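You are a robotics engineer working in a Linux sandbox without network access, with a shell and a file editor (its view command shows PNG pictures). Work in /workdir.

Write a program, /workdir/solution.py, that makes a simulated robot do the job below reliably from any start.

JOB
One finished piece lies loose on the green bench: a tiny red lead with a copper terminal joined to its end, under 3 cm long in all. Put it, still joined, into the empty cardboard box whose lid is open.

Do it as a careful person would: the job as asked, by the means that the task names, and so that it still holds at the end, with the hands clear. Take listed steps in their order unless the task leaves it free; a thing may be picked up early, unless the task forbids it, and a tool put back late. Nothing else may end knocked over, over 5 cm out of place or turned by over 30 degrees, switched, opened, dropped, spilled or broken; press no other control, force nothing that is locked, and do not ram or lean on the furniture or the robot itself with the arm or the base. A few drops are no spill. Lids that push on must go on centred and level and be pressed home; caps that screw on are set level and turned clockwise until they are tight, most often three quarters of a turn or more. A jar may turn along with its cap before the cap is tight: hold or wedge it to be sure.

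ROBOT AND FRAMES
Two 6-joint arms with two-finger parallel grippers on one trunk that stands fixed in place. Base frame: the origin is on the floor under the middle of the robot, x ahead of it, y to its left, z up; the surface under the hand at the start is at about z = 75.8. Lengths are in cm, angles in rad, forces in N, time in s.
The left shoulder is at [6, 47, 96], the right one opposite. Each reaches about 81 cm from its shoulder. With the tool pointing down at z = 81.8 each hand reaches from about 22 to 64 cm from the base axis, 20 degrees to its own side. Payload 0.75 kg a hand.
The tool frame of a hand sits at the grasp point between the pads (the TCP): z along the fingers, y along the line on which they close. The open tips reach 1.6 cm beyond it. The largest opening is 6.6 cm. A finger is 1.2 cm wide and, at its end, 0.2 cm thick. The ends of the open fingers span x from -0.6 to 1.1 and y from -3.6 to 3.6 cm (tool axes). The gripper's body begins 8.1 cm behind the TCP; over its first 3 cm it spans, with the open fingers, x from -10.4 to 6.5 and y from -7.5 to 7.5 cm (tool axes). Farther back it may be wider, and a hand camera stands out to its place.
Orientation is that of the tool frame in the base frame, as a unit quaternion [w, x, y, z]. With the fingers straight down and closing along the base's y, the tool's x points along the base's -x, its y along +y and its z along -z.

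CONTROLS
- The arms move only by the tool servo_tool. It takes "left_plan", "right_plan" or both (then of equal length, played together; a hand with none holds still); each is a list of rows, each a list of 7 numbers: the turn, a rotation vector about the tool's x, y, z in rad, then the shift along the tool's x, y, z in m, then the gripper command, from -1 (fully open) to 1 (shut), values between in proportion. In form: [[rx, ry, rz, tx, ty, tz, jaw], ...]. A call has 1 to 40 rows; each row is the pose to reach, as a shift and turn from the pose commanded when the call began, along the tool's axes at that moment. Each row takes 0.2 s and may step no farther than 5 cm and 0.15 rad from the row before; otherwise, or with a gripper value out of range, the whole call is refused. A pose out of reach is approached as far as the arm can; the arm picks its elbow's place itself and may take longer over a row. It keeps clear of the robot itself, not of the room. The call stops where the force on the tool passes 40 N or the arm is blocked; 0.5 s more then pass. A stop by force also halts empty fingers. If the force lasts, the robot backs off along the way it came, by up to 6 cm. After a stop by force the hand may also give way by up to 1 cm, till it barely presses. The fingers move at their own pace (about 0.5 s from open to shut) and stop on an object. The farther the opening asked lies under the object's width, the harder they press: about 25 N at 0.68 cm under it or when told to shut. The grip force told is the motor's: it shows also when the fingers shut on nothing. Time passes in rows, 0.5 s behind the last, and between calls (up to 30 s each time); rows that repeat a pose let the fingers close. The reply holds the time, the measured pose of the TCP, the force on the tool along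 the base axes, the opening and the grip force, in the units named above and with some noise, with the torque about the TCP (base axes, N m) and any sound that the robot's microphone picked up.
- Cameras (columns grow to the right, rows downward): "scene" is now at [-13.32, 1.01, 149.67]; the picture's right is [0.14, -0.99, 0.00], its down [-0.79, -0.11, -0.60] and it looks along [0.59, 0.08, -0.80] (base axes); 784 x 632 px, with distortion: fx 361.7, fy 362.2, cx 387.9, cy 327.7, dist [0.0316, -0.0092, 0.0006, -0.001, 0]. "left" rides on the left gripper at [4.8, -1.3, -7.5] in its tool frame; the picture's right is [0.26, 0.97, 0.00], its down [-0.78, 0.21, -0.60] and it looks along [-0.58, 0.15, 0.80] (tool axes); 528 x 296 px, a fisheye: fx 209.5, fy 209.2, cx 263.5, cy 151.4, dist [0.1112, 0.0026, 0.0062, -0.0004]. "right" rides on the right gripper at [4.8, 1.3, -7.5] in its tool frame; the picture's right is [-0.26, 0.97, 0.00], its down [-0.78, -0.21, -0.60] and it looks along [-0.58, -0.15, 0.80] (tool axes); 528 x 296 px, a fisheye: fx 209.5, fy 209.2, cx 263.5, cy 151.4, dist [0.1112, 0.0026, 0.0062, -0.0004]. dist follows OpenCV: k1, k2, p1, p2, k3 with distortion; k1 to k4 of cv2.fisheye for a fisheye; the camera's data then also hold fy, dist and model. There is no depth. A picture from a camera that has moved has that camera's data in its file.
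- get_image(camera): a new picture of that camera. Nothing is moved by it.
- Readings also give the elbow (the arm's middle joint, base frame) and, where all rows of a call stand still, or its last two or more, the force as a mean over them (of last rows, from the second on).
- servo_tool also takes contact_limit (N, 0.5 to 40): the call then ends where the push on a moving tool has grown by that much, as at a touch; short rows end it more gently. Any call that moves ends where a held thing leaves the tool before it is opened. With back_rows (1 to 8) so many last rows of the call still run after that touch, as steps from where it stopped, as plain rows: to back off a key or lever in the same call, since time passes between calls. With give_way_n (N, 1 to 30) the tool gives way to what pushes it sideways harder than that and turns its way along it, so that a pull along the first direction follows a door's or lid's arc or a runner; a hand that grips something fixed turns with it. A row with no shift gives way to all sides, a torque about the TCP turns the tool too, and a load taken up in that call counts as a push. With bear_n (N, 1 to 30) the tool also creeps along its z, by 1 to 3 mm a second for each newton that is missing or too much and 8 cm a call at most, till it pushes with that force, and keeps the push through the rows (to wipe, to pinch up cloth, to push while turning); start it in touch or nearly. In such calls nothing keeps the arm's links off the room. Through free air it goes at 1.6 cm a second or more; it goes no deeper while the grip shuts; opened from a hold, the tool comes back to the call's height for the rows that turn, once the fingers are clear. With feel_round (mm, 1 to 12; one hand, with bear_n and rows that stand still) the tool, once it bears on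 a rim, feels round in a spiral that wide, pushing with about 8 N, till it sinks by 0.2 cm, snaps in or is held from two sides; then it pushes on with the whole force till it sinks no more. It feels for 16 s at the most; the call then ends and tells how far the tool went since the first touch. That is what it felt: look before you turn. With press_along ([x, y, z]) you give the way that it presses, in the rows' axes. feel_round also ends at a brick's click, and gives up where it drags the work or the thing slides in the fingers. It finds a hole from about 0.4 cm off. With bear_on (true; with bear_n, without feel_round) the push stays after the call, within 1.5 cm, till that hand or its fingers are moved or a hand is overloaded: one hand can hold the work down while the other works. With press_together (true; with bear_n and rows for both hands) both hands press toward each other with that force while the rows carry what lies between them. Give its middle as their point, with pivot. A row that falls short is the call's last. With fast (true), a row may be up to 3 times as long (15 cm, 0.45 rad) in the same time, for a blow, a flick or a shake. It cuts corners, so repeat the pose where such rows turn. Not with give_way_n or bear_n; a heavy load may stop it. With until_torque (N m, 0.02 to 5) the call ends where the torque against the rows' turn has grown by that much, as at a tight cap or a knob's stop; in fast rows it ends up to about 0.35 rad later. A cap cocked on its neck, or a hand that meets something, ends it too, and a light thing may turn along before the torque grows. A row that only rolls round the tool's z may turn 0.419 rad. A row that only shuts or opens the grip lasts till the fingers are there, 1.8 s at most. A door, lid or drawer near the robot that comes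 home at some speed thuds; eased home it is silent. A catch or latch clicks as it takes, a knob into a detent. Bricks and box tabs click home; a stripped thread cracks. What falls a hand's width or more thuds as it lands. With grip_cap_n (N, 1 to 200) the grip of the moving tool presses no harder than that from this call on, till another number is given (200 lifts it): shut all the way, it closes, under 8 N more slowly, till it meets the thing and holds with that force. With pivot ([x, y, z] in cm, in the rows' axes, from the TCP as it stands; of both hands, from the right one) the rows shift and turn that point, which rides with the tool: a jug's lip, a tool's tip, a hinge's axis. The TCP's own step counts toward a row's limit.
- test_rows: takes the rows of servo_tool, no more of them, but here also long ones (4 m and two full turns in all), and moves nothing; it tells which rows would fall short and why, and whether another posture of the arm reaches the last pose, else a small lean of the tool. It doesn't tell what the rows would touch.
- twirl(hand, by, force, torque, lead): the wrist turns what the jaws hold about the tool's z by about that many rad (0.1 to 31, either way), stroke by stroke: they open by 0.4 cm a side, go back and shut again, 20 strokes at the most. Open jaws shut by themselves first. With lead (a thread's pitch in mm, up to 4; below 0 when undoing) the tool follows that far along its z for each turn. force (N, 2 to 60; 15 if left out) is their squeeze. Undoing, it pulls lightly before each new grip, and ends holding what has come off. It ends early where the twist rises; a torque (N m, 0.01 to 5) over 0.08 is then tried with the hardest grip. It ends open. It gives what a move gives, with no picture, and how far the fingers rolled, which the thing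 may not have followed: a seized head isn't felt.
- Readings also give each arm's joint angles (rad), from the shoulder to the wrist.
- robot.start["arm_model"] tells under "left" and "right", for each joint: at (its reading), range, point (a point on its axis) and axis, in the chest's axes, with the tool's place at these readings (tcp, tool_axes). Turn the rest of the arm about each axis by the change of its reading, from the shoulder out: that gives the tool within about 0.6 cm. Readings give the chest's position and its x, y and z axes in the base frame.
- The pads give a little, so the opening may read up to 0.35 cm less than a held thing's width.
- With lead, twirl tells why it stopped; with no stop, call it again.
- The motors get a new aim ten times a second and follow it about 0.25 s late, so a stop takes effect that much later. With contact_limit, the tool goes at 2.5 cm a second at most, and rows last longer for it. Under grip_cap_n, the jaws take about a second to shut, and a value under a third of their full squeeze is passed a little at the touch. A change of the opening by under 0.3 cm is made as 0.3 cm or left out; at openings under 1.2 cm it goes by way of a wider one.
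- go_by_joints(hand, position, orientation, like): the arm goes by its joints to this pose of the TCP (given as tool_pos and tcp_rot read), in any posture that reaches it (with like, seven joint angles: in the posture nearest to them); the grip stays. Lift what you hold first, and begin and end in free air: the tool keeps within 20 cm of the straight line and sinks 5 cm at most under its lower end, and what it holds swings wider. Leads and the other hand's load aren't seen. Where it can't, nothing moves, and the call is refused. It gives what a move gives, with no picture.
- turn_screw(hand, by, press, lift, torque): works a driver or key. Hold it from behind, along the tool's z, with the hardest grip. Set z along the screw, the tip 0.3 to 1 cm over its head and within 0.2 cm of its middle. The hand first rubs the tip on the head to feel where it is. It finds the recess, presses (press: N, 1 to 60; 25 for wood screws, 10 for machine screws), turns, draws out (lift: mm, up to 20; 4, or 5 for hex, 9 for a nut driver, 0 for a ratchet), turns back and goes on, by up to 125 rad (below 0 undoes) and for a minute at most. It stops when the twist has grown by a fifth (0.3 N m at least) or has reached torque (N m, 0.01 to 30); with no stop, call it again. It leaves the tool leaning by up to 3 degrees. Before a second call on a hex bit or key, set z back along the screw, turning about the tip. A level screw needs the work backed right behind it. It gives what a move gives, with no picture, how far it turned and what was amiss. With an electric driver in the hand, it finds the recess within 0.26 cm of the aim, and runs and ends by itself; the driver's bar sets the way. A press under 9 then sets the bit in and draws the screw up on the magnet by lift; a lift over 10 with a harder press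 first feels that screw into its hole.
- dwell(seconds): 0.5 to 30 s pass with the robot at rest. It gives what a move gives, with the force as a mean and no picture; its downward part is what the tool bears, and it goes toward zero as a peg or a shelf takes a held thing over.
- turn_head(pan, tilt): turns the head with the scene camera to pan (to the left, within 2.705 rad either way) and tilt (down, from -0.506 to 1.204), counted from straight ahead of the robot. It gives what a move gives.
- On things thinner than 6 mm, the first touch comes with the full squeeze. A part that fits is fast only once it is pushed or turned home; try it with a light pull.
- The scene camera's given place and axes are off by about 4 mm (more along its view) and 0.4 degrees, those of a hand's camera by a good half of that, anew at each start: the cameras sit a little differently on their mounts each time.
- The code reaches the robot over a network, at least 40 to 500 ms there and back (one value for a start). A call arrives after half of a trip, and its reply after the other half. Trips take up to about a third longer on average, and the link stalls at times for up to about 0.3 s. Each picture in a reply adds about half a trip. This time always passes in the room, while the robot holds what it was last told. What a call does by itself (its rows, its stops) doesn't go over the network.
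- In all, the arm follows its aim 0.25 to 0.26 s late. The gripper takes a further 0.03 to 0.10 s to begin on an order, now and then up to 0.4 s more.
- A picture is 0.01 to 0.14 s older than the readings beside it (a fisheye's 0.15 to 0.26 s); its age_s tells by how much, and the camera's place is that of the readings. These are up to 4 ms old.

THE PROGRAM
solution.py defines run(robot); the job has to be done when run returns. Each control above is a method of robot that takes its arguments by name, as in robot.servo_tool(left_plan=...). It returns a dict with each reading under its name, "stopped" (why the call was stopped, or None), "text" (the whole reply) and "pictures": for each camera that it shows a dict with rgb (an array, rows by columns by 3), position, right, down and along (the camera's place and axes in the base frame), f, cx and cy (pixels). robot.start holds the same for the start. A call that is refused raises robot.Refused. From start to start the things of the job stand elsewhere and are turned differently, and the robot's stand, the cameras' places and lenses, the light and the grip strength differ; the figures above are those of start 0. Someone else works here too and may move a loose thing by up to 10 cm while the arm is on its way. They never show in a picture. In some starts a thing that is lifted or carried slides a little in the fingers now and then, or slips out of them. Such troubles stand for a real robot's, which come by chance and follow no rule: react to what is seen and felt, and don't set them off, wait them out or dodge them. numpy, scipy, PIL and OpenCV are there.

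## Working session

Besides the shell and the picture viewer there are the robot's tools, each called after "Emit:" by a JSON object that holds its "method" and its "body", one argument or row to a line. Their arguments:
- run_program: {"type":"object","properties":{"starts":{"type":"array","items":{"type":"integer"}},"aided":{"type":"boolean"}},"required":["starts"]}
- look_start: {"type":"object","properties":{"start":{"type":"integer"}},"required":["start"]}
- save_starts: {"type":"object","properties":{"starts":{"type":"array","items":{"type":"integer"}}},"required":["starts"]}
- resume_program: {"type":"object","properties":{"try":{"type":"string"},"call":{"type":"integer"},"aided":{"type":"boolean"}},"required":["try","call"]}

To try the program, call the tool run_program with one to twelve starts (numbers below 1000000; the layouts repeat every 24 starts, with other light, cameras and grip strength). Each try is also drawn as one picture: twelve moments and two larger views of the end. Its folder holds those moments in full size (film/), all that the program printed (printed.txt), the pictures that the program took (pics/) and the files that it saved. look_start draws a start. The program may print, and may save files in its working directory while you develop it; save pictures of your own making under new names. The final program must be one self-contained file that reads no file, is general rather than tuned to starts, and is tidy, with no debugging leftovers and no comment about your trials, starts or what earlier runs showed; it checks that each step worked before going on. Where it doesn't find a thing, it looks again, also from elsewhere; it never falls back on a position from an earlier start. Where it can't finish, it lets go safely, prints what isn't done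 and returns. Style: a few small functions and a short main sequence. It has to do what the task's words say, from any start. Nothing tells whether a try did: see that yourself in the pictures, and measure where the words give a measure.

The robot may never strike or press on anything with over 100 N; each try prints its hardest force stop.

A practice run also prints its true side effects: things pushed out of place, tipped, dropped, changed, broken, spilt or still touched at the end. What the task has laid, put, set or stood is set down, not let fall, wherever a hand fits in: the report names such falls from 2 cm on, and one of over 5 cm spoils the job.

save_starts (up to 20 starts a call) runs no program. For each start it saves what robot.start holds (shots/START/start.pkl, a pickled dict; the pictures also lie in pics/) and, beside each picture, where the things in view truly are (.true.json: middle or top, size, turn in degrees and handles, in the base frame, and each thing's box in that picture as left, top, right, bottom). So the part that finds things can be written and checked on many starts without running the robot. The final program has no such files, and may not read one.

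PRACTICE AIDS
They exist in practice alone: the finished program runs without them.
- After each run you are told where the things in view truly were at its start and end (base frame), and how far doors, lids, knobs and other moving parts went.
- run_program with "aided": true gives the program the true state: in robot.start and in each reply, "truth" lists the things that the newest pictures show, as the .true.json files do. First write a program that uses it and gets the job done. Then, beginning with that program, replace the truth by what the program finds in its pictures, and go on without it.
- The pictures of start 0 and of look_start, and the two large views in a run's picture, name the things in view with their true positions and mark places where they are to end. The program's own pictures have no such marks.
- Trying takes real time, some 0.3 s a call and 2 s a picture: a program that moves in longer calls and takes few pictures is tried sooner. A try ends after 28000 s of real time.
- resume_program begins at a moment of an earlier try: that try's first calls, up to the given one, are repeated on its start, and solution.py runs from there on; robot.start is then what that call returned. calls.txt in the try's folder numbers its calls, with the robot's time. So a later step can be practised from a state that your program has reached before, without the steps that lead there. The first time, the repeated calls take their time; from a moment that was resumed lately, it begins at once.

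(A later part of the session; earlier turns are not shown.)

Emit:
{"method": "run_program", "body": {
  "starts": [1,3,6,11,13],
  "aided": true
}}

```text
start 1: the program ran to its end; ended at 209 s after 208 calls; force stops 0; side effects: lead was pushed out of place; lead came off; picture: runs/019_start1/film.png
truly, at the start (base frame, cm): packing box middle [37.4, 8.5, 79.2], turned -6.0 degrees; packing box lid middle [39.0, 22.7, 86.4], turned to 150.0 degrees (shut 0.0, open 150.0); power bank middle [30.5, 32.0, 77.1], turned -98.0 degrees; earphone cord middle [41.1, 31.2, 76.1]; parts scale tare button middle [53.4, 0.5, 77.9], slid to -0.0 (shut 0.0, open 0.2); used blue glove middle [41.7, 42.0, 81.3]; teal scrap pail middle [41.4, 42.4, 81.3], turned -90.0 degrees; earphone middle [34.3, 41.2, 76.7], turned -85.0 degrees; parts scale middle [62.0, 6.0, 76.9], turned -90.0 degrees
truly, at the end (base frame, cm): packing box middle [37.4, 8.5, 79.2], turned -6.0 degrees; used blue glove middle [41.7, 42.0, 81.3]; packing box lid middle [39.0, 22.7, 86.4], turned to 150.0 degrees (shut 0.0, open 150.0); tea bottle cap middle [48.3, 55.7, 93.3], turned -162.0 degrees; power bank middle [30.5, 32.0, 77.1], turned -98.0 degrees; teal scrap pail middle [41.4, 42.4, 81.3], turned -90.0 degrees; earphone middle [34.3, 41.2, 76.7], turned -85.0 degrees; phone middle [35.6, 54.8, 76.4], turned -102.0 degrees; tea bottle middle [48.3, 55.7, 85.0], turned -162.0 degrees; earphone cord middle [41.1, 31.2, 76.1]
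truly, parts that move: packing box lid turns from 0 (shut) to 150 (open) degrees: 150 at the start, 150 to 150 on the way, 150 at the end; parts scale tare button slides from 0 (shut) to 2 (open) mm: -0 at the start, -0 to -0 on the way, -0 at the end
0 r at -0.56/-0.30 skew 179 dip 26 side -0 to 0.00 gap 0.26 F 9/9 dz -0.02 z 79.1 |-|-|-|-
1 r at -0.41/-0.10 skew 175 dip 25 side 2 to 0.00 gap 0.28 F 9/9 dz 0.03 z 79.3 |-|-|-|-
2 r at -0.56/-0.37 skew 174 dip 28 side 3 to 0.00 gap 0.28 F 9/8 dz -0.02 z 79.3 |-|-|-|-
3 r at -0.34/0.02 skew -176 dip 27 side -2 to 0.00 gap 0.26 F 12/13 dz -0.03 z 79.2 |-|-|-|-
4 r at -0.46/-0.40 skew 174 dip 27 side 3 to 0.00 gap 0.26 F 8/9 dz 0.14 z 79.3 |-|-|-|-
5 r at -0.18/-0.32 skew 174 dip 27 side 4 to 0.00 gap 0.26 F 7/8 dz -0.05 z 79.3 |-|-|-|-
6 r at -0.48/-0.26 skew -175 dip 23 side -1 to 0.00 gap 0.25 F 8/9 dz -0.01 z 79.4 |-|-|-|-
7 r at -0.60/0.04 skew -177 dip 27 side -0 to 0.00 gap 0.26 F 12/12 dz -0.03 z 79.3 |-|-|-|-
8 r at -0.11/0.35 skew 172 dip 24 side 5 to 0.00 gap 0.28 F 9/9 dz -0.10 z 79.5 |-|pop|-|-
9 r at -0.62/0.16 skew 172 dip 23 side 4 to 0.00 gap 0.28 F 7/8 dz -0.04 z 79.5 |-|-|-|-
lost

start 3: the program ran to its end; ended at 314 s after 273 calls; force stops 0; side effects: none; picture: runs/019_start3/film.png
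truly, at the start (base frame, cm): joined copper terminal middle [32.0, -5.0, 76.3], turned 0.0 degrees; packing box middle [42.0, 6.4, 79.2], turned -171.0 degrees; packing box lid middle [44.2, -7.7, 86.4], turned to 150.0 degrees (shut 0.0, open 150.0); joined red lead middle [33.1, -4.9, 76.2], turned 0.0 degrees; parts scoop middle [61.0, -15.0, 77.6], turned 0.0 degrees; power bank middle [30.5, 37.0, 77.1], turned -98.0 degrees; parts scale tare button middle [53.4, 5.5, 77.9], slid to -0.0 (shut 0.0, open 0.2); earphone cord middle [41.1, 36.2, 76.1]; earphone jack middle [51.6, 30.0, 76.3], turned -90.0 degrees; used blue glove middle [41.7, 47.0, 81.3]; parts scale middle [62.0, 11.0, 76.9], turned -90.0 degrees; teal scrap pail middle [41.4, 47.4, 81.3], turned -90.0 degrees; earphone middle [34.3, 46.2, 76.7], turned -85.0 degrees
truly, at the end (base frame, cm): joined copper terminal middle [32.8, -5.9, 76.2], turned -155.0 degrees; packing box middle [42.0, 6.4, 79.2], turned -171.0 degrees; joined red lead middle [32.2, -5.0, 76.2], turned -155.0 degrees; packing box lid middle [44.2, -7.7, 86.4], turned to 150.0 degrees (shut 0.0, open 150.0); parts scale tare button middle [53.4, 5.5, 77.9], slid to -0.0 (shut 0.0, open 0.2); parts scoop middle [61.0, -15.0, 77.6], turned 0.0 degrees; parts scale middle [62.0, 11.0, 76.9], turned -90.0 degrees; power bank middle [30.5, 37.0, 77.1], turned -98.0 degrees
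truly, parts that move: packing box lid turns from 0 (shut) to 150 (open) degrees: 150 at the start, 150 to 150 on the way, 150 at the end; parts scale tare button slides from 0 (shut) to 2 (open) mm: -0 at the start, -0 to -0 on the way, -0 at the end
0 l at -0.74/0.64 skew -178 dip 23 side -3 to 0.00 gap 0.32 F 7/8 dz -0.03 z 78.5 |-|-|-|-
1 l at -0.54/0.17 skew 1 dip 21 side -1 to 0.00 gap 0.28 F 8/8 dz 0.01 z 78.6 |-|-|-|-
2 l at -0.28/-0.00 skew 4 dip 26 side 2 to 0.00 gap 0.00 F 0/0 dz -0.08 z 76.2 |-|-|-|-
3 l at 0.78/-0.22 skew 1 dip 26 side -1 to 0.00 gap 0.00 F 2/2 dz -0.11 z 76.2 |-|-|-|-
4 l at 0.89/0.29 skew 6 dip 27 side 2 to 0.00 gap 0.00 F 6/6 dz -0.01 z 76.2 |-|-|-|-
5 l at -0.55/0.55 skew -4 dip 21 side -1 to 0.00 gap 0.00 F 3/3 dz -0.02 z 76.2 |-|-|-|-
6 l at -0.42/-0.04 skew 16 dip 4 side 4 to 0.00 gap 0.28 F 8/8 dz -0.06 z 78.6 |-|-|-|-
7 l at -0.01/0.25 skew 1 dip 3 side 3 to 0.00 gap 0.28 F 8/8 dz -0.06 z 78.8 |-|-|-|-
8 l at -0.13/-0.01 skew -10 dip 3 side 4 to 0.00 gap 0.28 F 10/10 dz -0.10 z 78.7 |-|-|-|-
9 l at -0.54/-0.37 skew 6 dip 3 side 5 to 0.00 gap 0.36 F 8/8 dz -0.07 z 78.4 |-|-|-|-
10 l at -0.09/-0.24 skew 6 dip 2 side 5 to 0.00 gap 0.28 F 9/8 dz -0.07 z 78.8 |-|-|-|-
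11 l at -0.53/-0.12 skew -1 dip 1 side 5 to 0.00 gap 0.28 F 9/8 dz -0.05 z 78.6 |-|-|-|-

start 6: the program ran to its end; ended at 194 s after 152 calls; force stops 0; side effects: none; picture: runs/019_start6/film.png
truly, at the start (base frame, cm): packing box middle [53.0, 1.9, 79.2], turned -35.0 degrees; packing box lid middle [61.1, 13.6, 86.4], turned to 150.0 degrees (shut 0.0, open 150.0)
truly, at the end (base frame, cm): joined copper terminal middle [43.4, -6.8, 76.2], turned 58.0 degrees; packing box middle [53.0, 1.9, 79.2], turned -35.0 degrees; joined red lead middle [44.4, -7.3, 76.2], turned 58.0 degrees; packing box lid middle [61.1, 13.6, 86.4], turned to 150.0 degrees (shut 0.0, open 150.0); parts scoop middle [57.3, -36.1, 77.6], turned -45.0 degrees; parts scale middle [76.4, -18.4, 76.9], turned -135.0 degrees; power bank middle [72.5, 22.3, 77.1], turned -143.0 degrees; earphone cord middle [79.4, 14.2, 76.1]
truly, parts that move: packing box lid turns from 0 (shut) to 150 (open) degrees: 150 at the start, 150 to 150 on the way, 150 at the end; parts scale tare button slides from 0 (shut) to 2 (open) mm: -0 at the start, -0 to -0 on the way, -0 at the end
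0 r at -0.46/0.28 skew -177 dip 6 side 1 to 0.00 gap 0.32 F 10/9 dz 0.01 z 78.4 |-|-|-|-
1 r at -0.63/-0.05 skew -175 dip 6 side 2 to 0.00 gap 0.30 F 9/9 dz -0.00 z 78.4 |-|-|-|-
2 r at -0.47/0.09 skew -170 dip 6 side 3 to 0.00 gap 0.36 F 6/5 dz -0.02 z 78.6 |-|-|-|-
3 r at -0.39/-0.30 skew -179 dip 6 side 3 to 0.00 gap 0.29 F 10/9 dz -0.01 z 78.4 |-|-|-|-
4 r at -0.62/0.09 skew -168 dip 6 side 4 to 0.00 gap 0.34 F 9/9 dz -0.04 z 78.7 |-|-|-|-
5 r at -0.40/0.18 skew -165 dip 6 side 4 to 0.00 gap 0.27 F 9/10 dz -0.07 z 79.0 |-|-|-|-

start 11: the program ran to its end; ended at 232 s after 213 calls; force stops 0; side effects: none; picture: runs/019_start11/film.png
truly, at the start (base frame, cm): joined copper terminal middle [32.0, -15.0, 76.3], turned 0.0 degrees; packing box middle [34.4, 13.2, 79.2], turned -88.0 degrees; packing box lid middle [48.7, 13.6, 86.4], turned to 150.0 degrees (shut 0.0, open 150.0); power bank middle [30.5, 27.0, 77.1], turned -98.0 degrees; earphone cord middle [41.1, 26.2, 76.1]; joined red lead middle [33.1, -14.9, 76.2], turned 0.0 degrees; used blue glove middle [41.7, 37.0, 81.3]; teal scrap pail middle [41.4, 37.4, 81.3], turned -90.0 degrees; earphone middle [34.3, 36.2, 76.7], turned -85.0 degrees; parts scale tare button middle [53.4, -4.5, 77.9], slid to -0.0 (shut 0.0, open 0.2); parts scale middle [62.0, 1.0, 76.9], turned -90.0 degrees; tea bottle cap middle [48.3, 50.7, 93.3], turned -162.0 degrees; tea bottle middle [48.3, 50.7, 85.0], turned -162.0 degrees
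truly, at the end (base frame, cm): joined copper terminal middle [28.8, -15.6, 76.2], turned 104.0 degrees; packing box middle [34.4, 13.2, 79.2], turned -88.0 degrees; joined red lead middle [27.7, -15.7, 76.2], turned 104.0 degrees; parts scale tare button middle [53.4, -4.5, 77.9], slid to -0.0 (shut 0.0, open 0.2); tea bottle cap middle [48.3, 50.7, 93.3], turned -162.0 degrees; used blue glove middle [41.7, 37.0, 81.3]; teal scrap pail middle [41.4, 37.4, 81.3], turned -90.0 degrees; earphone middle [34.3, 36.2, 76.7], turned -85.0 degrees; parts scoop middle [61.0, -25.0, 77.6], turned 0.0 degrees; phone middle [35.6, 49.8, 76.4], turned -102.0 degrees; power bank middle [30.5, 27.0, 77.1], turned -98.0 degrees; tea bottle middle [48.3, 50.7, 85.0], turned -162.0 degrees; packing box lid middle [48.7, 13.6, 86.4], turned to 150.0 degrees (shut 0.0, open 150.0); parts scale middle [62.0, 1.0, 76.9], turned -90.0 degrees; earphone cord middle [41.1, 26.2, 76.1]; nipper handle middle [32.9, 68.3, 76.5], turned to -0.0 degrees (shut 0.0, open 13.0)
truly, parts that move: packing box lid turns from 0 (shut) to 150 (open) degrees: 150 at the start, 150 to 150 on the way, 150 at the end; parts scale tare button slides from 0 (shut) to 2 (open) mm: -0 at the start, -0 to -0 on the way, -0 at the end; nipper handle turns from 0 (shut) to 13 (open) degrees: -0 at the start, -0 to -0 on the way, -0 at the end
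0 r at -0.06/0.24 skew -180 dip 24 side -0 to 0.00 gap 0.28 F 9/9 dz -0.00 z 79.1 |-|-|-|-
1 r at -0.31/0.03 skew 174 dip 22 side 2 to 0.00 gap 0.28 F 8/8 dz -0.05 z 79.2 |-|-|-|-
2 r at -0.39/-0.23 skew 172 dip 22 side 3 to 0.00 gap 0.28 F 8/8 dz 0.02 z 79.3 |-|-|-|-
3 r at -0.34/-0.00 skew -176 dip 21 side -2 to 0.00 gap 0.28 F 8/8 dz -0.02 z 79.2 |-|-|-|-
4 r at -0.56/0.08 skew -178 dip 28 side -0 to 0.00 gap 0.25 F 11/12 dz 0.02 z 79.1 |-|-|-|-
5 r at -0.41/-0.36 skew 176 dip 23 side 2 to 0.00 gap 0.28 F 9/9 dz -0.05 z 79.1 |-|-|-|-
6 r at -0.03/0.55 skew 179 dip 25 side 1 to 0.00 gap 0.28 F 8/8 dz 0.01 z 79.2 |-|-|-|-
7 r at -0.53/-0.51 skew -178 dip 21 side -0 to 0.00 gap 0.00 F 4/4 dz -0.02 z 76.2 |-|-|-|-
8 r at -0.37/0.25 skew 3 dip 25 side 0 to 0.00 gap 0.28 F 8/8 dz -0.04 z 78.7 |-|-|-|-

start 13: the program ran to its end; ended at 287 s after 235 calls; force stops 0; side effects: none; picture: runs/019_start13/film.png
truly, at the start (base frame, cm): joined copper terminal middle [32.0, -15.0, 76.3], turned 0.0 degrees; packing box middle [36.6, -2.8, 79.2], turned 94.0 degrees; packing box lid middle [22.3, -3.7, 86.4], turned to 150.0 degrees (shut 0.0, open 150.0); parts scale tare button middle [53.4, -4.5, 77.9], slid to -0.0 (shut 0.0, open 0.2); power bank middle [30.5, 27.0, 77.1], turned -98.0 degrees; earphone jack middle [51.6, 20.0, 76.3], turned -90.0 degrees; joined red lead middle [33.1, -14.9, 76.2], turned 0.0 degrees; earphone cord middle [41.1, 26.2, 76.1]; parts scale middle [62.0, 1.0, 76.9], turned -90.0 degrees; parts scoop middle [61.0, -25.0, 77.6], turned 0.0 degrees; used blue glove middle [41.7, 37.0, 81.3]; teal scrap pail middle [41.4, 37.4, 81.3], turned -90.0 degrees; earphone middle [34.3, 36.2, 76.7], turned -85.0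 degrees
truly, at the end (base frame, cm): joined copper terminal middle [31.2, -14.9, 76.2], turned 83.0 degrees; packing box middle [36.6, -2.8, 79.2], turned 94.0 degrees; joined red lead middle [32.3, -14.9, 76.2], turned 83.0 degrees; packing box lid middle [22.3, -3.7, 86.4], turned to 150.0 degrees (shut 0.0, open 150.0); parts scale tare button middle [53.4, -4.5, 77.9], slid to -0.0 (shut 0.0, open 0.2); tea bottle cap middle [48.3, 50.7, 93.3], turned -162.0 degrees; parts scoop middle [61.0, -25.0, 77.6], turned 0.0 degrees; used blue glove middle [41.7, 37.0, 81.3]; teal scrap pail middle [41.4, 37.4, 81.3], turned -90.0 degrees; earphone middle [34.3, 36.2, 76.7], turned -85.0 degrees; parts scale middle [62.0, 1.0, 76.9], turned -90.0 degrees; power bank middle [30.5, 27.0, 77.1], turned -98.0 degrees; phone middle [35.6, 49.8, 76.4], turned -102.0 degrees; tea bottle middle [48.3, 50.7, 85.0], turned -162.0 degrees; earphone cord middle [41.1, 26.2, 76.1]; earphone jack middle [51.6, 20.0, 76.3], turned -90.0 degrees
truly, parts that move: packing box lid turns from 0 (shut) to 150 (open) degrees: 150 at the start, 150 to 150 on the way, 150 at the end; parts scale tare button slides from 0 (shut) to 2 (open) mm: -0 at the start, -0 to -0 on the way, -0 at the end; nipper handle turns from 0 (shut) to 13 (open) degrees: -0 at the start, -0 to -0 on the way, -0 at the end
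0 r at -0.38/-0.04 skew 177 dip 6 side 1 to 0.00 gap 0.34 F 9/9 dz -0.01 z 79.3 |-|-|-|-
1 r at -0.37/-0.56 skew 180 dip 6 side 2 to 0.00 gap 0.36 F 10/9 dz -0.03 z 79.3 |-|-|-|-
2 r at -0.16/-0.46 skew -178 dip 6 side 1 to 0.00 gap 0.29 F 6/6 dz -0.01 z 79.3 |-|-|-|-
3 r at -0.25/0.04 skew -171 dip 5 side 2 to 0.00 gap 0.29 F 8/8 dz -0.01 z 79.3 |-|-|-|-
4 r at -0.47/0.03 skew -180 dip 6 side 1 to 0.00 gap 0.29 F 8/9 dz -0.02 z 79.4 |-|-|-|-
5 r at -0.41/-0.24 skew 176 dip 6 side 2 to 0.00 gap 0.29 F 8/9 dz -0.00 z 79.4 |-|-|-|-
6 r at -0.48/0.28 skew 179 dip 6 side 2 to 0.00 gap 0.29 F 8/8 dz -0.02 z 79.4 |-|-|-|-
7 r at -0.02/0.01 skew 176 dip 6 side 2 to 0.00 gap 0.24 F 13/12 dz -0.01 z 79.5 |-|-|-|-
8 r at -0.49/-0.03 skew 174 dip 5 side 1 to 0.00 gap 0.29 F 7/7 dz 0.02 z 79.4 |-|-|-|-
9 r at -0.01/-0.13 skew 179 dip 6 side 1 to 0.00 gap 0.29 F 6/6 dz -0.02 z 79.3 |-|-|-|-
10 r at -0.28/-0.05 skew 176 dip 6 side 2 to 0.00 gap 0.29 F 8/8 dz -0.03 z 79.2 |-|-|-|-
11 r at -0.31/0.05 skew 175 dip 6 side 1 to 0.00 gap 0.29 F 8/8 dz 0.01 z 79.3 |-|-|-|-
```

```bash
cd /workdir && wc -l core.py debug_tail.py && cat core.py | sed -n 1,420p
```

```text
  715 core.py
   58 debug_tail.py
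  773 total
"""Pick the tiny lead with its terminal off the green bench and set it down in the open box.

Lengths are in cm, angles in rad, and places in the base frame unless stated otherwise.
A hand pose is six numbers: the middle of the fingertips (3), the hand's yaw, and its lean
(a rotation vector about the base's x and y).
"""
from collections import namedtuple
from itertools import product

import cv2
import numpy as np
from scipy.optimize import least_squares
from scipy.spatial.transform import Rotation

BENCH_Z = 76.0
PIECE_Z = BENCH_Z + 0.2
CARRY_Z = BENCH_Z + 17.0
# Along the piece from the middle of its red sleeve: the place for the fingertips, and the terminal's end.
GRIP_AT, TERMINAL_END = -0.4, 1.7
WORK_MIDDLE, WORK_RADIUS = (42.0, 0.0), 40.0
HEAD_POSES = ((0.0, 0.95), (0.3, 0.8), (-0.3, 1.05))

# The box in its own frame: origin under its middle, y towards the hinge of the lid.
HALF_WIDTH, HALF_LENGTH, FLOOR, RIM = 4.5, 7.5, 0.4, 6.5
HINGE = np.array([0.0, HALF_LENGTH, RIM])
LID_AXES = Rotation.from_euler("x", 30, degrees=True).as_matrix()
LID_LENGTH, FLAP = 15.0, 1.4

SHOULDERS = {"left": np.array([6.0, 47.0, 96.0]), "right": np.array([6.0, -47.0, 96.0])}
TIP = np.array([0.38, 0.0, 1.6])  # middle of the fingertips in the tool frame
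TIP_TO_WRIST, EASY_REACH, FULL_REACH = 21.6, 57.0, 59.5
MAX_ROLL, MAX_LEAN, SHOULDER_SLACK = 2.5, 0.6, 0.04
GRASP_GAP, RELEASE_GAP, FULL_GAP = 2.0, 1.3, 6.6
TOUCH_N, GRIP_N = 4.0, 15.0
# Rail, cameras and wrist of the hand: least x, greatest x, half width in y, distance behind the tips.
HAND_BLOCKS = ((-2.6, 2.0, 7.5, 8.6), (0.0, 6.4, 2.2, 8.5), (-11.3, 0.0, 2.6, 9.9), (-3.7, 3.3, 3.5, 9.5))
# How far a hand may truly be turned (3) and shifted (3) from its readings.
HAND_SPREAD = np.array([0.05, 0.05, 0.05, 0.8, 0.8, 0.4])
# Planning costs: of passing the piece to the other arm, and of a pose that is too bad to try.
RELAY_COST, HOPELESS = 4.0, 14.0

Box = namedtuple("Box", "x y yaw")
Piece = namedtuple("Piece", "place yaw")  # the middle of the red lead, and the way from there to the terminal


# ---------------------------------------------------------------- geometry

def turn(vector):
    return Rotation.from_rotvec(vector).as_matrix()


def yaw_turn(angle):
    return turn([0.0, 0.0, angle])


def length(vectors):
    return np.linalg.norm(vectors, axis=-1)


def unit(vectors):
    return vectors / length(vectors)[..., None]


def bearing(vectors):
    return np.arctan2(vectors[..., 1], vectors[..., 0])


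def wrap(angle, period=2 * np.pi):
    return (angle + period / 2) % period - period / 2


def lattice(*values):
    return np.array(list(product(*values)), float)


def grid(xs, ys, z):
    return np.stack(np.broadcast_arrays(xs[:, None], ys, z), -1)


def from_box(box, points):
    return np.asarray(points) @ yaw_turn(box.yaw).T + [box.x, box.y, BENCH_Z]


def to_box(box, points):
    return (np.asarray(points) - [box.x, box.y, BENCH_Z]) @ yaw_turn(box.yaw)


def from_lid(points):
    return points @ LID_AXES.T + HINGE


def hand_axes(poses):
    lean, yaw = poses[..., [4, 5, 5]] * [1, 1, 0], poses[..., [3, 3, 3]] * [0, 0, 1]
    return turn(lean) @ turn(yaw) @ np.diag([-1.0, 1.0, -1.0])


def estimate(misfit, mean, doubt, tolerances=(None,)):
    """Least squares with a prior: value, covariance, surprise. Ever narrower tolerances shed outliers."""
    weights = np.linalg.cholesky(np.linalg.inv(doubt)).T

    def errors(change, tolerance):
        miss = misfit(mean + change)
        return np.r_[miss if tolerance is None else 0.5 * miss / np.hypot(miss, tolerance), weights @ change]

    change = np.zeros(len(mean))
    for tolerance in tolerances:
        fit = least_squares(errors, change, x_scale=np.sqrt(np.diag(doubt)), args=(tolerance,), max_nfev=25)
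        change = fit.x
    return mean + change, np.linalg.inv(fit.jac.T @ fit.jac), 2 * fit.cost


# ---------------------------------------------------------------- cameras

def picture(robot, camera):
    return robot.get_image(camera=camera)["pictures"][camera]


def view_axes(pic):
    return np.array([pic["right"], pic["down"], pic["along"]])


def sight_line(pic, points):
    """Directions to points in the camera's own axes."""
    return unit((points - pic["position"]) @ view_axes(pic).T)


def sample(pic, image, points):
    """Values of an image of this camera at a two-dimensional array of points; zero out of view."""
    x, y, z = np.moveaxis(sight_line(pic, points), -1, 0)
    k, side = pic["dist"], np.hypot(x, y) + 1e-9
    angle = np.minimum(np.arctan2(side, z), 1.5)
    if pic["model"] == "fisheye":
        radius = angle * np.polyval([*k[3::-1], 1.0], angle ** 2)
    else:
        radius = np.tan(angle) * np.polyval([k[4], k[1], k[0], 1.0], np.tan(angle) ** 2)
    pixels = pic["cx"] + pic["f"] * radius * x / side, pic["cy"] + pic["fy"] * radius * y / side
    return cv2.remap(image, *np.float32(np.where(angle < 1.05, pixels, -1e4)), cv2.INTER_LINEAR)


def rays(pic, pixels):
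    lens = np.array([[pic["f"], 0, pic["cx"]], [0, pic["fy"], pic["cy"]], [0, 0, 1]])
    undistort = cv2.fisheye.undistortPoints if pic["model"] == "fisheye" else cv2.undistortPoints
    flat = undistort(np.float64(pixels).reshape(-1, 1, 2), lens, np.float64(pic["dist"])).reshape(-1, 2)
    return unit(np.c_[flat, np.ones(len(flat))] @ view_axes(pic))


def top_view(pic, middle, radius, step):
    """A round part of the picture laid flat on the bench, and the place of each of its pixels."""
    ticks = np.arange(-radius - 1, radius + 1, step)
    places = grid(middle[0] + ticks, middle[1] + ticks, PIECE_Z)
    inside = np.hypot(ticks[:, None], ticks) < radius
    return np.float32(sample(pic, pic["rgb"], places) * inside[..., None]), places


def hsv(rgb):
    return cv2.split(cv2.cvtColor(np.float32(rgb) / 255, cv2.COLOR_RGB2HSV))


def is_bench(rgb):
    hue, sat, val = hsv(rgb)
    return (hue > 110) & (hue < 180) & (sat > 0.2) & (val > 0.14)


def is_card(rgb):
    hue, sat, val = hsv(rgb)
    return ((hue > 35) & (hue < 85) & (sat > 0.2) & (val > 0.35)) | ((val > 0.9) & (sat <= 0.2))


def square(size):
    return np.ones((size, size), np.uint8)


def blur(image, sigma):
    return cv2.GaussianBlur(image, (0, 0), sigma)


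# ---------------------------------------------------------------- seeing the box

def box_guesses(pic):
    """Rough poses that put card over the body and the open lid, and bench around the foot."""
    rgb = blur(pic["rgb"], 0.8)
    card, bench = np.float32(is_card(rgb)), np.float32(is_bench(rgb))
    across, along = np.linspace(-3.9, 3.9, 3), np.linspace(-6.9, 6.9, 5)
    tests = ((0.5, card - bench, lattice(across, along, [0.5, RIM])),
             (0.4, card - bench, from_lid(lattice(across, np.linspace(2, LID_LENGTH - 0.6, 5), [0]))),
             (0.3, bench, np.r_[lattice([-6.5, 6.5], along, [0]), lattice(across, [-9.5], [0])]))
    ticks = np.arange(-WORK_RADIUS, WORK_RADIUS)
    middles = lattice(WORK_MIDDLE[0] + ticks, WORK_MIDDLE[1] + ticks, [BENCH_Z])
    middles = middles[sample(pic, card, middles[:, None] + [0, 0, RIM])[:, 0] > 0.5]
    guesses = []
    for yaw in np.radians(np.arange(0, 360, 7.5)) if len(middles) else []:
        scores = sum(weight * sample(pic, image, middles[:, None] + points @ yaw_turn(yaw).T).mean(1)
                     for weight, image, points in tests)
        guesses.append((scores.max(), Box(*middles[scores.argmax(), :2], yaw)))
    return [box for score, box in sorted(guesses, reverse=True)[:8] if score > 0.65]


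def card_border(pic):
    """Rays through the pixels that are halfway up a step from bench to card."""
    rgb = blur(pic["rgb"], 0.8)
    red = np.float32(rgb[..., 0])
    level = red - (cv2.dilate(red, square(7)) + cv2.erode(red, square(7))) / 2
    near_both = np.all([cv2.dilate(cv2.erode(np.uint8(mask), square(3)), square(9))
                        for mask in (is_card(rgb), is_bench(rgb))], 0)
    pixels = []
    for right, down in ((1, 0), (0, 1)):
        beside = np.roll(level, (-down, -right), (0, 1))
        rows, cols = np.nonzero((near_both & (level * beside < 0))[:-1, :-1])
        share = level[rows, cols] / (level - beside)[rows, cols]
        pixels.extend(np.c_[cols + right * share, rows + down * share])
    return rays(pic, pixels[::2]) if pixels else np.zeros((0, 3))


def outline_misses(box, eye, directions):
    """The angle by which each ray from the eye passes outside the box and its lid (inside: below zero)."""
    sides = [-HALF_WIDTH, HALF_WIDTH]
    misses = []
    for part in (lattice(sides, [-HALF_LENGTH, HALF_LENGTH], [0, RIM]),
                 from_lid(lattice(sides, [0, LID_LENGTH], [0])),
                 from_lid(lattice(sides, [LID_LENGTH], [0, FLAP]))):
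        corners = unit(from_box(box, part) - eye)
        normals = unit(np.cross(corners[:, None], corners)[~np.eye(len(corners), dtype=bool)])
        outline = normals[(normals @ corners.T).max(1) < 1e-9]
        misses.append((directions @ outline.T).max(1))
    return np.min(misses, 0)


def find_box(pic, last=None):
    """The open box in a picture, or None. The pose in which it was last seen is one more guess."""
    border, pixel = card_border(pic), 1 / pic["f"]

    def misses(values):
        return outline_misses(Box(*values[:3]), pic["position"] + [0, 0, values[3]], border)

    best, best_match = None, 40
    for guess in ([last] if last else []) + box_guesses(pic):
        values, _, _ = estimate(misses, np.r_[guess, 0], np.diag([2, 2, 0.1, 0.4]) ** 2, (4 * pixel, 1.5 * pixel))
        match = np.sum(np.abs(misses(values)) < 1.5 * pixel)
        if match > best_match:
            best, best_match = Box(*values[:3]), match
    return best


# ---------------------------------------------------------------- seeing the piece

def stand_out(top, bench, step):
    """How much warmer and how much redder than the bench around it each pixel of a top view is."""
    share = blur(np.float32(bench), 0.8 / step)
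    ground = blur(top * bench[..., None], 0.8 / step) / (share[..., None] + 1e-3)
    excess = blur(top - ground, 0.08 / step) / (ground[..., 1:2] + 20)
    # Red is measured off the plane of the bench's colour and the greys, so shade and glints don't count.
    return excess[..., 0] * (share > 0.3), np.sum(excess * unit(np.cross(ground + [0, 1, 0], [1, 1, 1])), -1)


def find_piece(pic, middle=WORK_MIDDLE, radius=WORK_RADIUS, step=0.1):
    """The likeliest sliver with a red part that lies alone on the bench near middle, or None."""
    top, places = top_view(pic, middle, radius, step)
    bench = is_bench(top)
    warm, red = stand_out(top, bench, step)
    blobs = np.uint8(warm > np.maximum(0.12, 0.3 * cv2.dilate(warm, square(int(0.8 / step)))))
    blobs = cv2.morphologyEx(blobs, cv2.MORPH_CLOSE, square(int(0.15 / step) * 2 + 1))
    _, labels, stats, _ = cv2.connectedComponentsWithStats(blobs)
    best, best_score = None, 0.045
    for label in np.nonzero(np.abs(stats[:, cv2.CC_STAT_AREA] * step ** 2 - 1.5) < 1.2)[0]:
        blob = labels == label
        points, redness = places[blob], red[blob]
        spreads, axes = np.linalg.eigh(np.cov(points[:, :2].T))
        width, size = np.sqrt(12 * np.abs(spreads))
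        distance = cv2.distanceTransform(np.uint8(~blob), cv2.DIST_L2, 3) * step
        score = redness.max() * bench[(distance > 0.4) & (distance < 0.9)].mean() ** 4
        if 1.6 < size < 3.3 and width < 1.1 and score > best_score:
            lead, axis = points[redness > 0.5 * redness.max()].mean(0), axes[:, 1]
            best, best_score = Piece(lead, bearing(axis * (axis @ (points.mean(0) - lead)[:2]))), score
    return best


def shows_piece_inside(pic, box):
    """Whether a red spot lies on the part of the box's floor that the picture shows."""
    floor = grid(np.arange(-HALF_WIDTH, HALF_WIDTH, 0.1), np.arange(-HALF_LENGTH, HALF_LENGTH, 0.1), FLOOR)
    eye = to_box(box, pic["position"])
    at_rim = floor + (eye - floor) * (RIM - FLOOR) / (eye[2] - FLOOR)
    in_view = np.all(np.abs(at_rim[..., :2]) < [HALF_WIDTH - 0.8, HALF_LENGTH - 0.8], -1)
    top = blur(sample(pic, pic["rgb"], from_box(box, floor)), 0.8)
    (hue, sat, _), (card_hue, card_sat, card_val) = hsv(top), hsv(cv2.medianBlur(top, 13))
    card = cv2.erode(np.uint8((card_hue > 20) & (card_hue < 85) & (card_sat > 0.3) & (card_val > 0.2)), square(7))
    return np.sum(in_view & (card > 0) & (sat > 0.3) & (wrap(card_hue - hue, 360) > 6)) >= 8


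# ---------------------------------------------------------------- one arm

class Arm:
    """An arm, with a running estimate of how far its hand truly is from where it is read."""

    def __init__(self, robot, side):
        self.robot, self.side = robot, side
        self.readings = robot.start
        self.gap = FULL_GAP
        self.forget_error()

    def forget_error(self):
        self.error, self.doubt = np.zeros(6), np.diag(HAND_SPREAD ** 2)

    def reading(self, name):
        return self.readings[f"{self.side}_{name}"]

    def read_hand(self):
        """The fingertips' middle and the tool's axes, as the motors tell them."""
        axes = Rotation.from_quat(np.roll(self.reading("tcp_rot"), -1)).as_matrix()
        return self.reading("tool_pos") + axes @ TIP, axes

    def wrist(self, poses):
        """From the shoulder to the wrist, with the hand truly at these poses."""
        fingers = hand_axes(poses)[..., 2] @ turn(self.error[:3])
        return poses[..., :3] - self.error[3:] - TIP_TO_WRIST * fingers - SHOULDERS[self.side]

    def pose(self):
        tip, axes = self.read_hand()
        axes = turn(self.error[:3]) @ axes
        lean = Rotation.align_vectors([axes[:, 2]], [[0, 0, -1]])[0].as_rotvec()
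        pose = np.r_[tip + self.error[3:], bearing(-turn(-lean) @ axes[:, 0]), lean[:2]]
        ahead = bearing(self.wrist(pose))
        pose[3] = ahead + wrap(pose[3] - ahead)
        return pose

    def at_height(self, pose, z, reach=None):
        """The pose slid along its fingers to height z, leaning more where the reach demands it."""
        reach = reach or np.clip(length(self.wrist(pose)), EASY_REACH, FULL_REACH)
        fingers = hand_axes(pose)[:, 2]
        pose = np.r_[pose[:3] + fingers * (z - pose[2]) / fingers[2], pose[3:]]
        for _ in range(80):
            wrist = self.wrist(pose)
            if length(wrist) > reach + 0.2:
                pose[4:] += 0.01 * unit(np.cross(wrist, [0, 0, 1]))[:2]
        return pose

    def move(self, goal, step=3.0, rest=1, then_gap=None, **forces):
        """Go straight to a pose, rest there, and then set the fingers. False if that was stopped or refused."""
        start = self.pose()
        travel = max(length(goal[:3] - start[:3]), 32 * length(goal[3:] - start[3:]))
        count = int(travel / step) + 1
        if count > 24:
            return all(self.move(pose, step, rest) for pose in ((start + goal) / 2, goal))
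        path = np.r_[np.linspace(start, goal, count + 1)[1:], np.tile(goal, (rest, 1))]
        tip, axes = self.read_hand()
        turns = axes.T @ turn(-self.error[:3]) @ hand_axes(path)
        shifts = (path[:, :3] - self.error[3:] - tip) @ axes + TIP - turns @ TIP
        rows = [[*row, self.jaw()] for row in np.c_[Rotation.from_matrix(turns).as_rotvec(), shifts / 100].tolist()]
        if then_gap is not None:
            self.gap = then_gap
            rows += [[*rows[-1][:6], self.jaw()]] * 8
        try:
            self.readings = self.robot.servo_tool(**{f"{self.side}_plan": rows}, **forces)
        except self.robot.Refused:
            return False
        self.doubt += (1 - np.exp(-travel / 80)) * (np.diag(HAND_SPREAD ** 2) - self.doubt)
        return not self.readings["stopped"]

    def settle(self, pose, height, within):
        """Go to this height over a pose, and correct what the soft joints leave. False if it stays far off."""
        goal = self.at_height(pose, BENCH_Z + height)
        for _ in range(4):
            if not self.move(goal):
                return False
            off = length((self.pose() - goal) * [1, 1, 0.5, 5, 8, 8])
            if off < within:
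                break
        return off < within + 0.6

    def unload(self):
        """Swing up about the shoulder by its slack. Drawn back without that, the hand first dips."""
        pose, shoulder = self.pose(), SHOULDERS[self.side]
        swing = SHOULDER_SLACK * unit(np.cross(self.wrist(pose), [0, 0, 1]))
        return self.move(np.r_[shoulder + turn(swing) @ (pose[:3] - shoulder), pose[3], pose[4:] + swing[:2]], rest=0)

    def jaw(self):
        return 1 - 2 * self.gap / FULL_GAP

    def holds(self):
        return self.gap == 0 and 0.08 < self.reading("finger_gap") < 0.8

    def corrected(self, pic, error):
        """The picture of this hand's camera, placed as it is if the hand is off by error."""
        tip, spin = self.read_hand()[0], turn(error[:3])
        axes = {name: spin @ pic[name] for name in ("right", "down", "along")}
        return {**pic, **axes, "position": tip + error[3:] + spin @ (pic["position"] - tip)}

    def look(self):
        return self.corrected(picture(self.robot, self.side), self.error)

    def learn(self, misfit):
        """Take in a measurement of the hand's error, unless it is too surprising to be true."""
        error, doubt, surprise = estimate(misfit, self.error, self.doubt)
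        if surprise < 16:
            self.error, self.doubt = error, doubt
        return surprise < 16

    def align_to_piece(self, piece):
        """Correct the hand's pose by the sight of the piece. The piece as seen, or None if it isn't there."""
        raw = picture(self.robot, self.side)
        pic = self.corrected(raw, self.error)
        seen = find_piece(pic, piece.place, 7, 0.04)
        if not seen or abs(wrap(seen.yaw - piece.yaw, np.pi)) > 0.35:
            return None
        sight = sight_line(pic, seen.place)
        fits = self.learn(lambda error: (sight_line(self.corrected(raw, error), piece.place) - sight) / 0.008)
        return Piece(piece.place, seen.yaw) if fits else None

    def align_to_box(self, box):
        """Correct the hand's pose by the outline of the box. False if it isn't where it should be."""
        raw = picture(self.robot, self.side)
        border, pixel = card_border(raw), 1 / raw["f"]

        def misses(error):
            return outline_misses(box, self.corrected(raw, error)["position"], border @ turn(error[:3]).T)

        border = border[np.abs(misses(self.error)) < 0.2]
        error, doubt, _ = estimate(misses, self.error, self.doubt, np.array([16, 8, 4, 2]) * pixel)
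        matched = np.abs(misses(error)) < 2.5 * pixel
        if matched.sum() < max(50, 0.5 * len(border)) or np.any(np.abs(error) > 4 * HAND_SPREAD):
            return False
```

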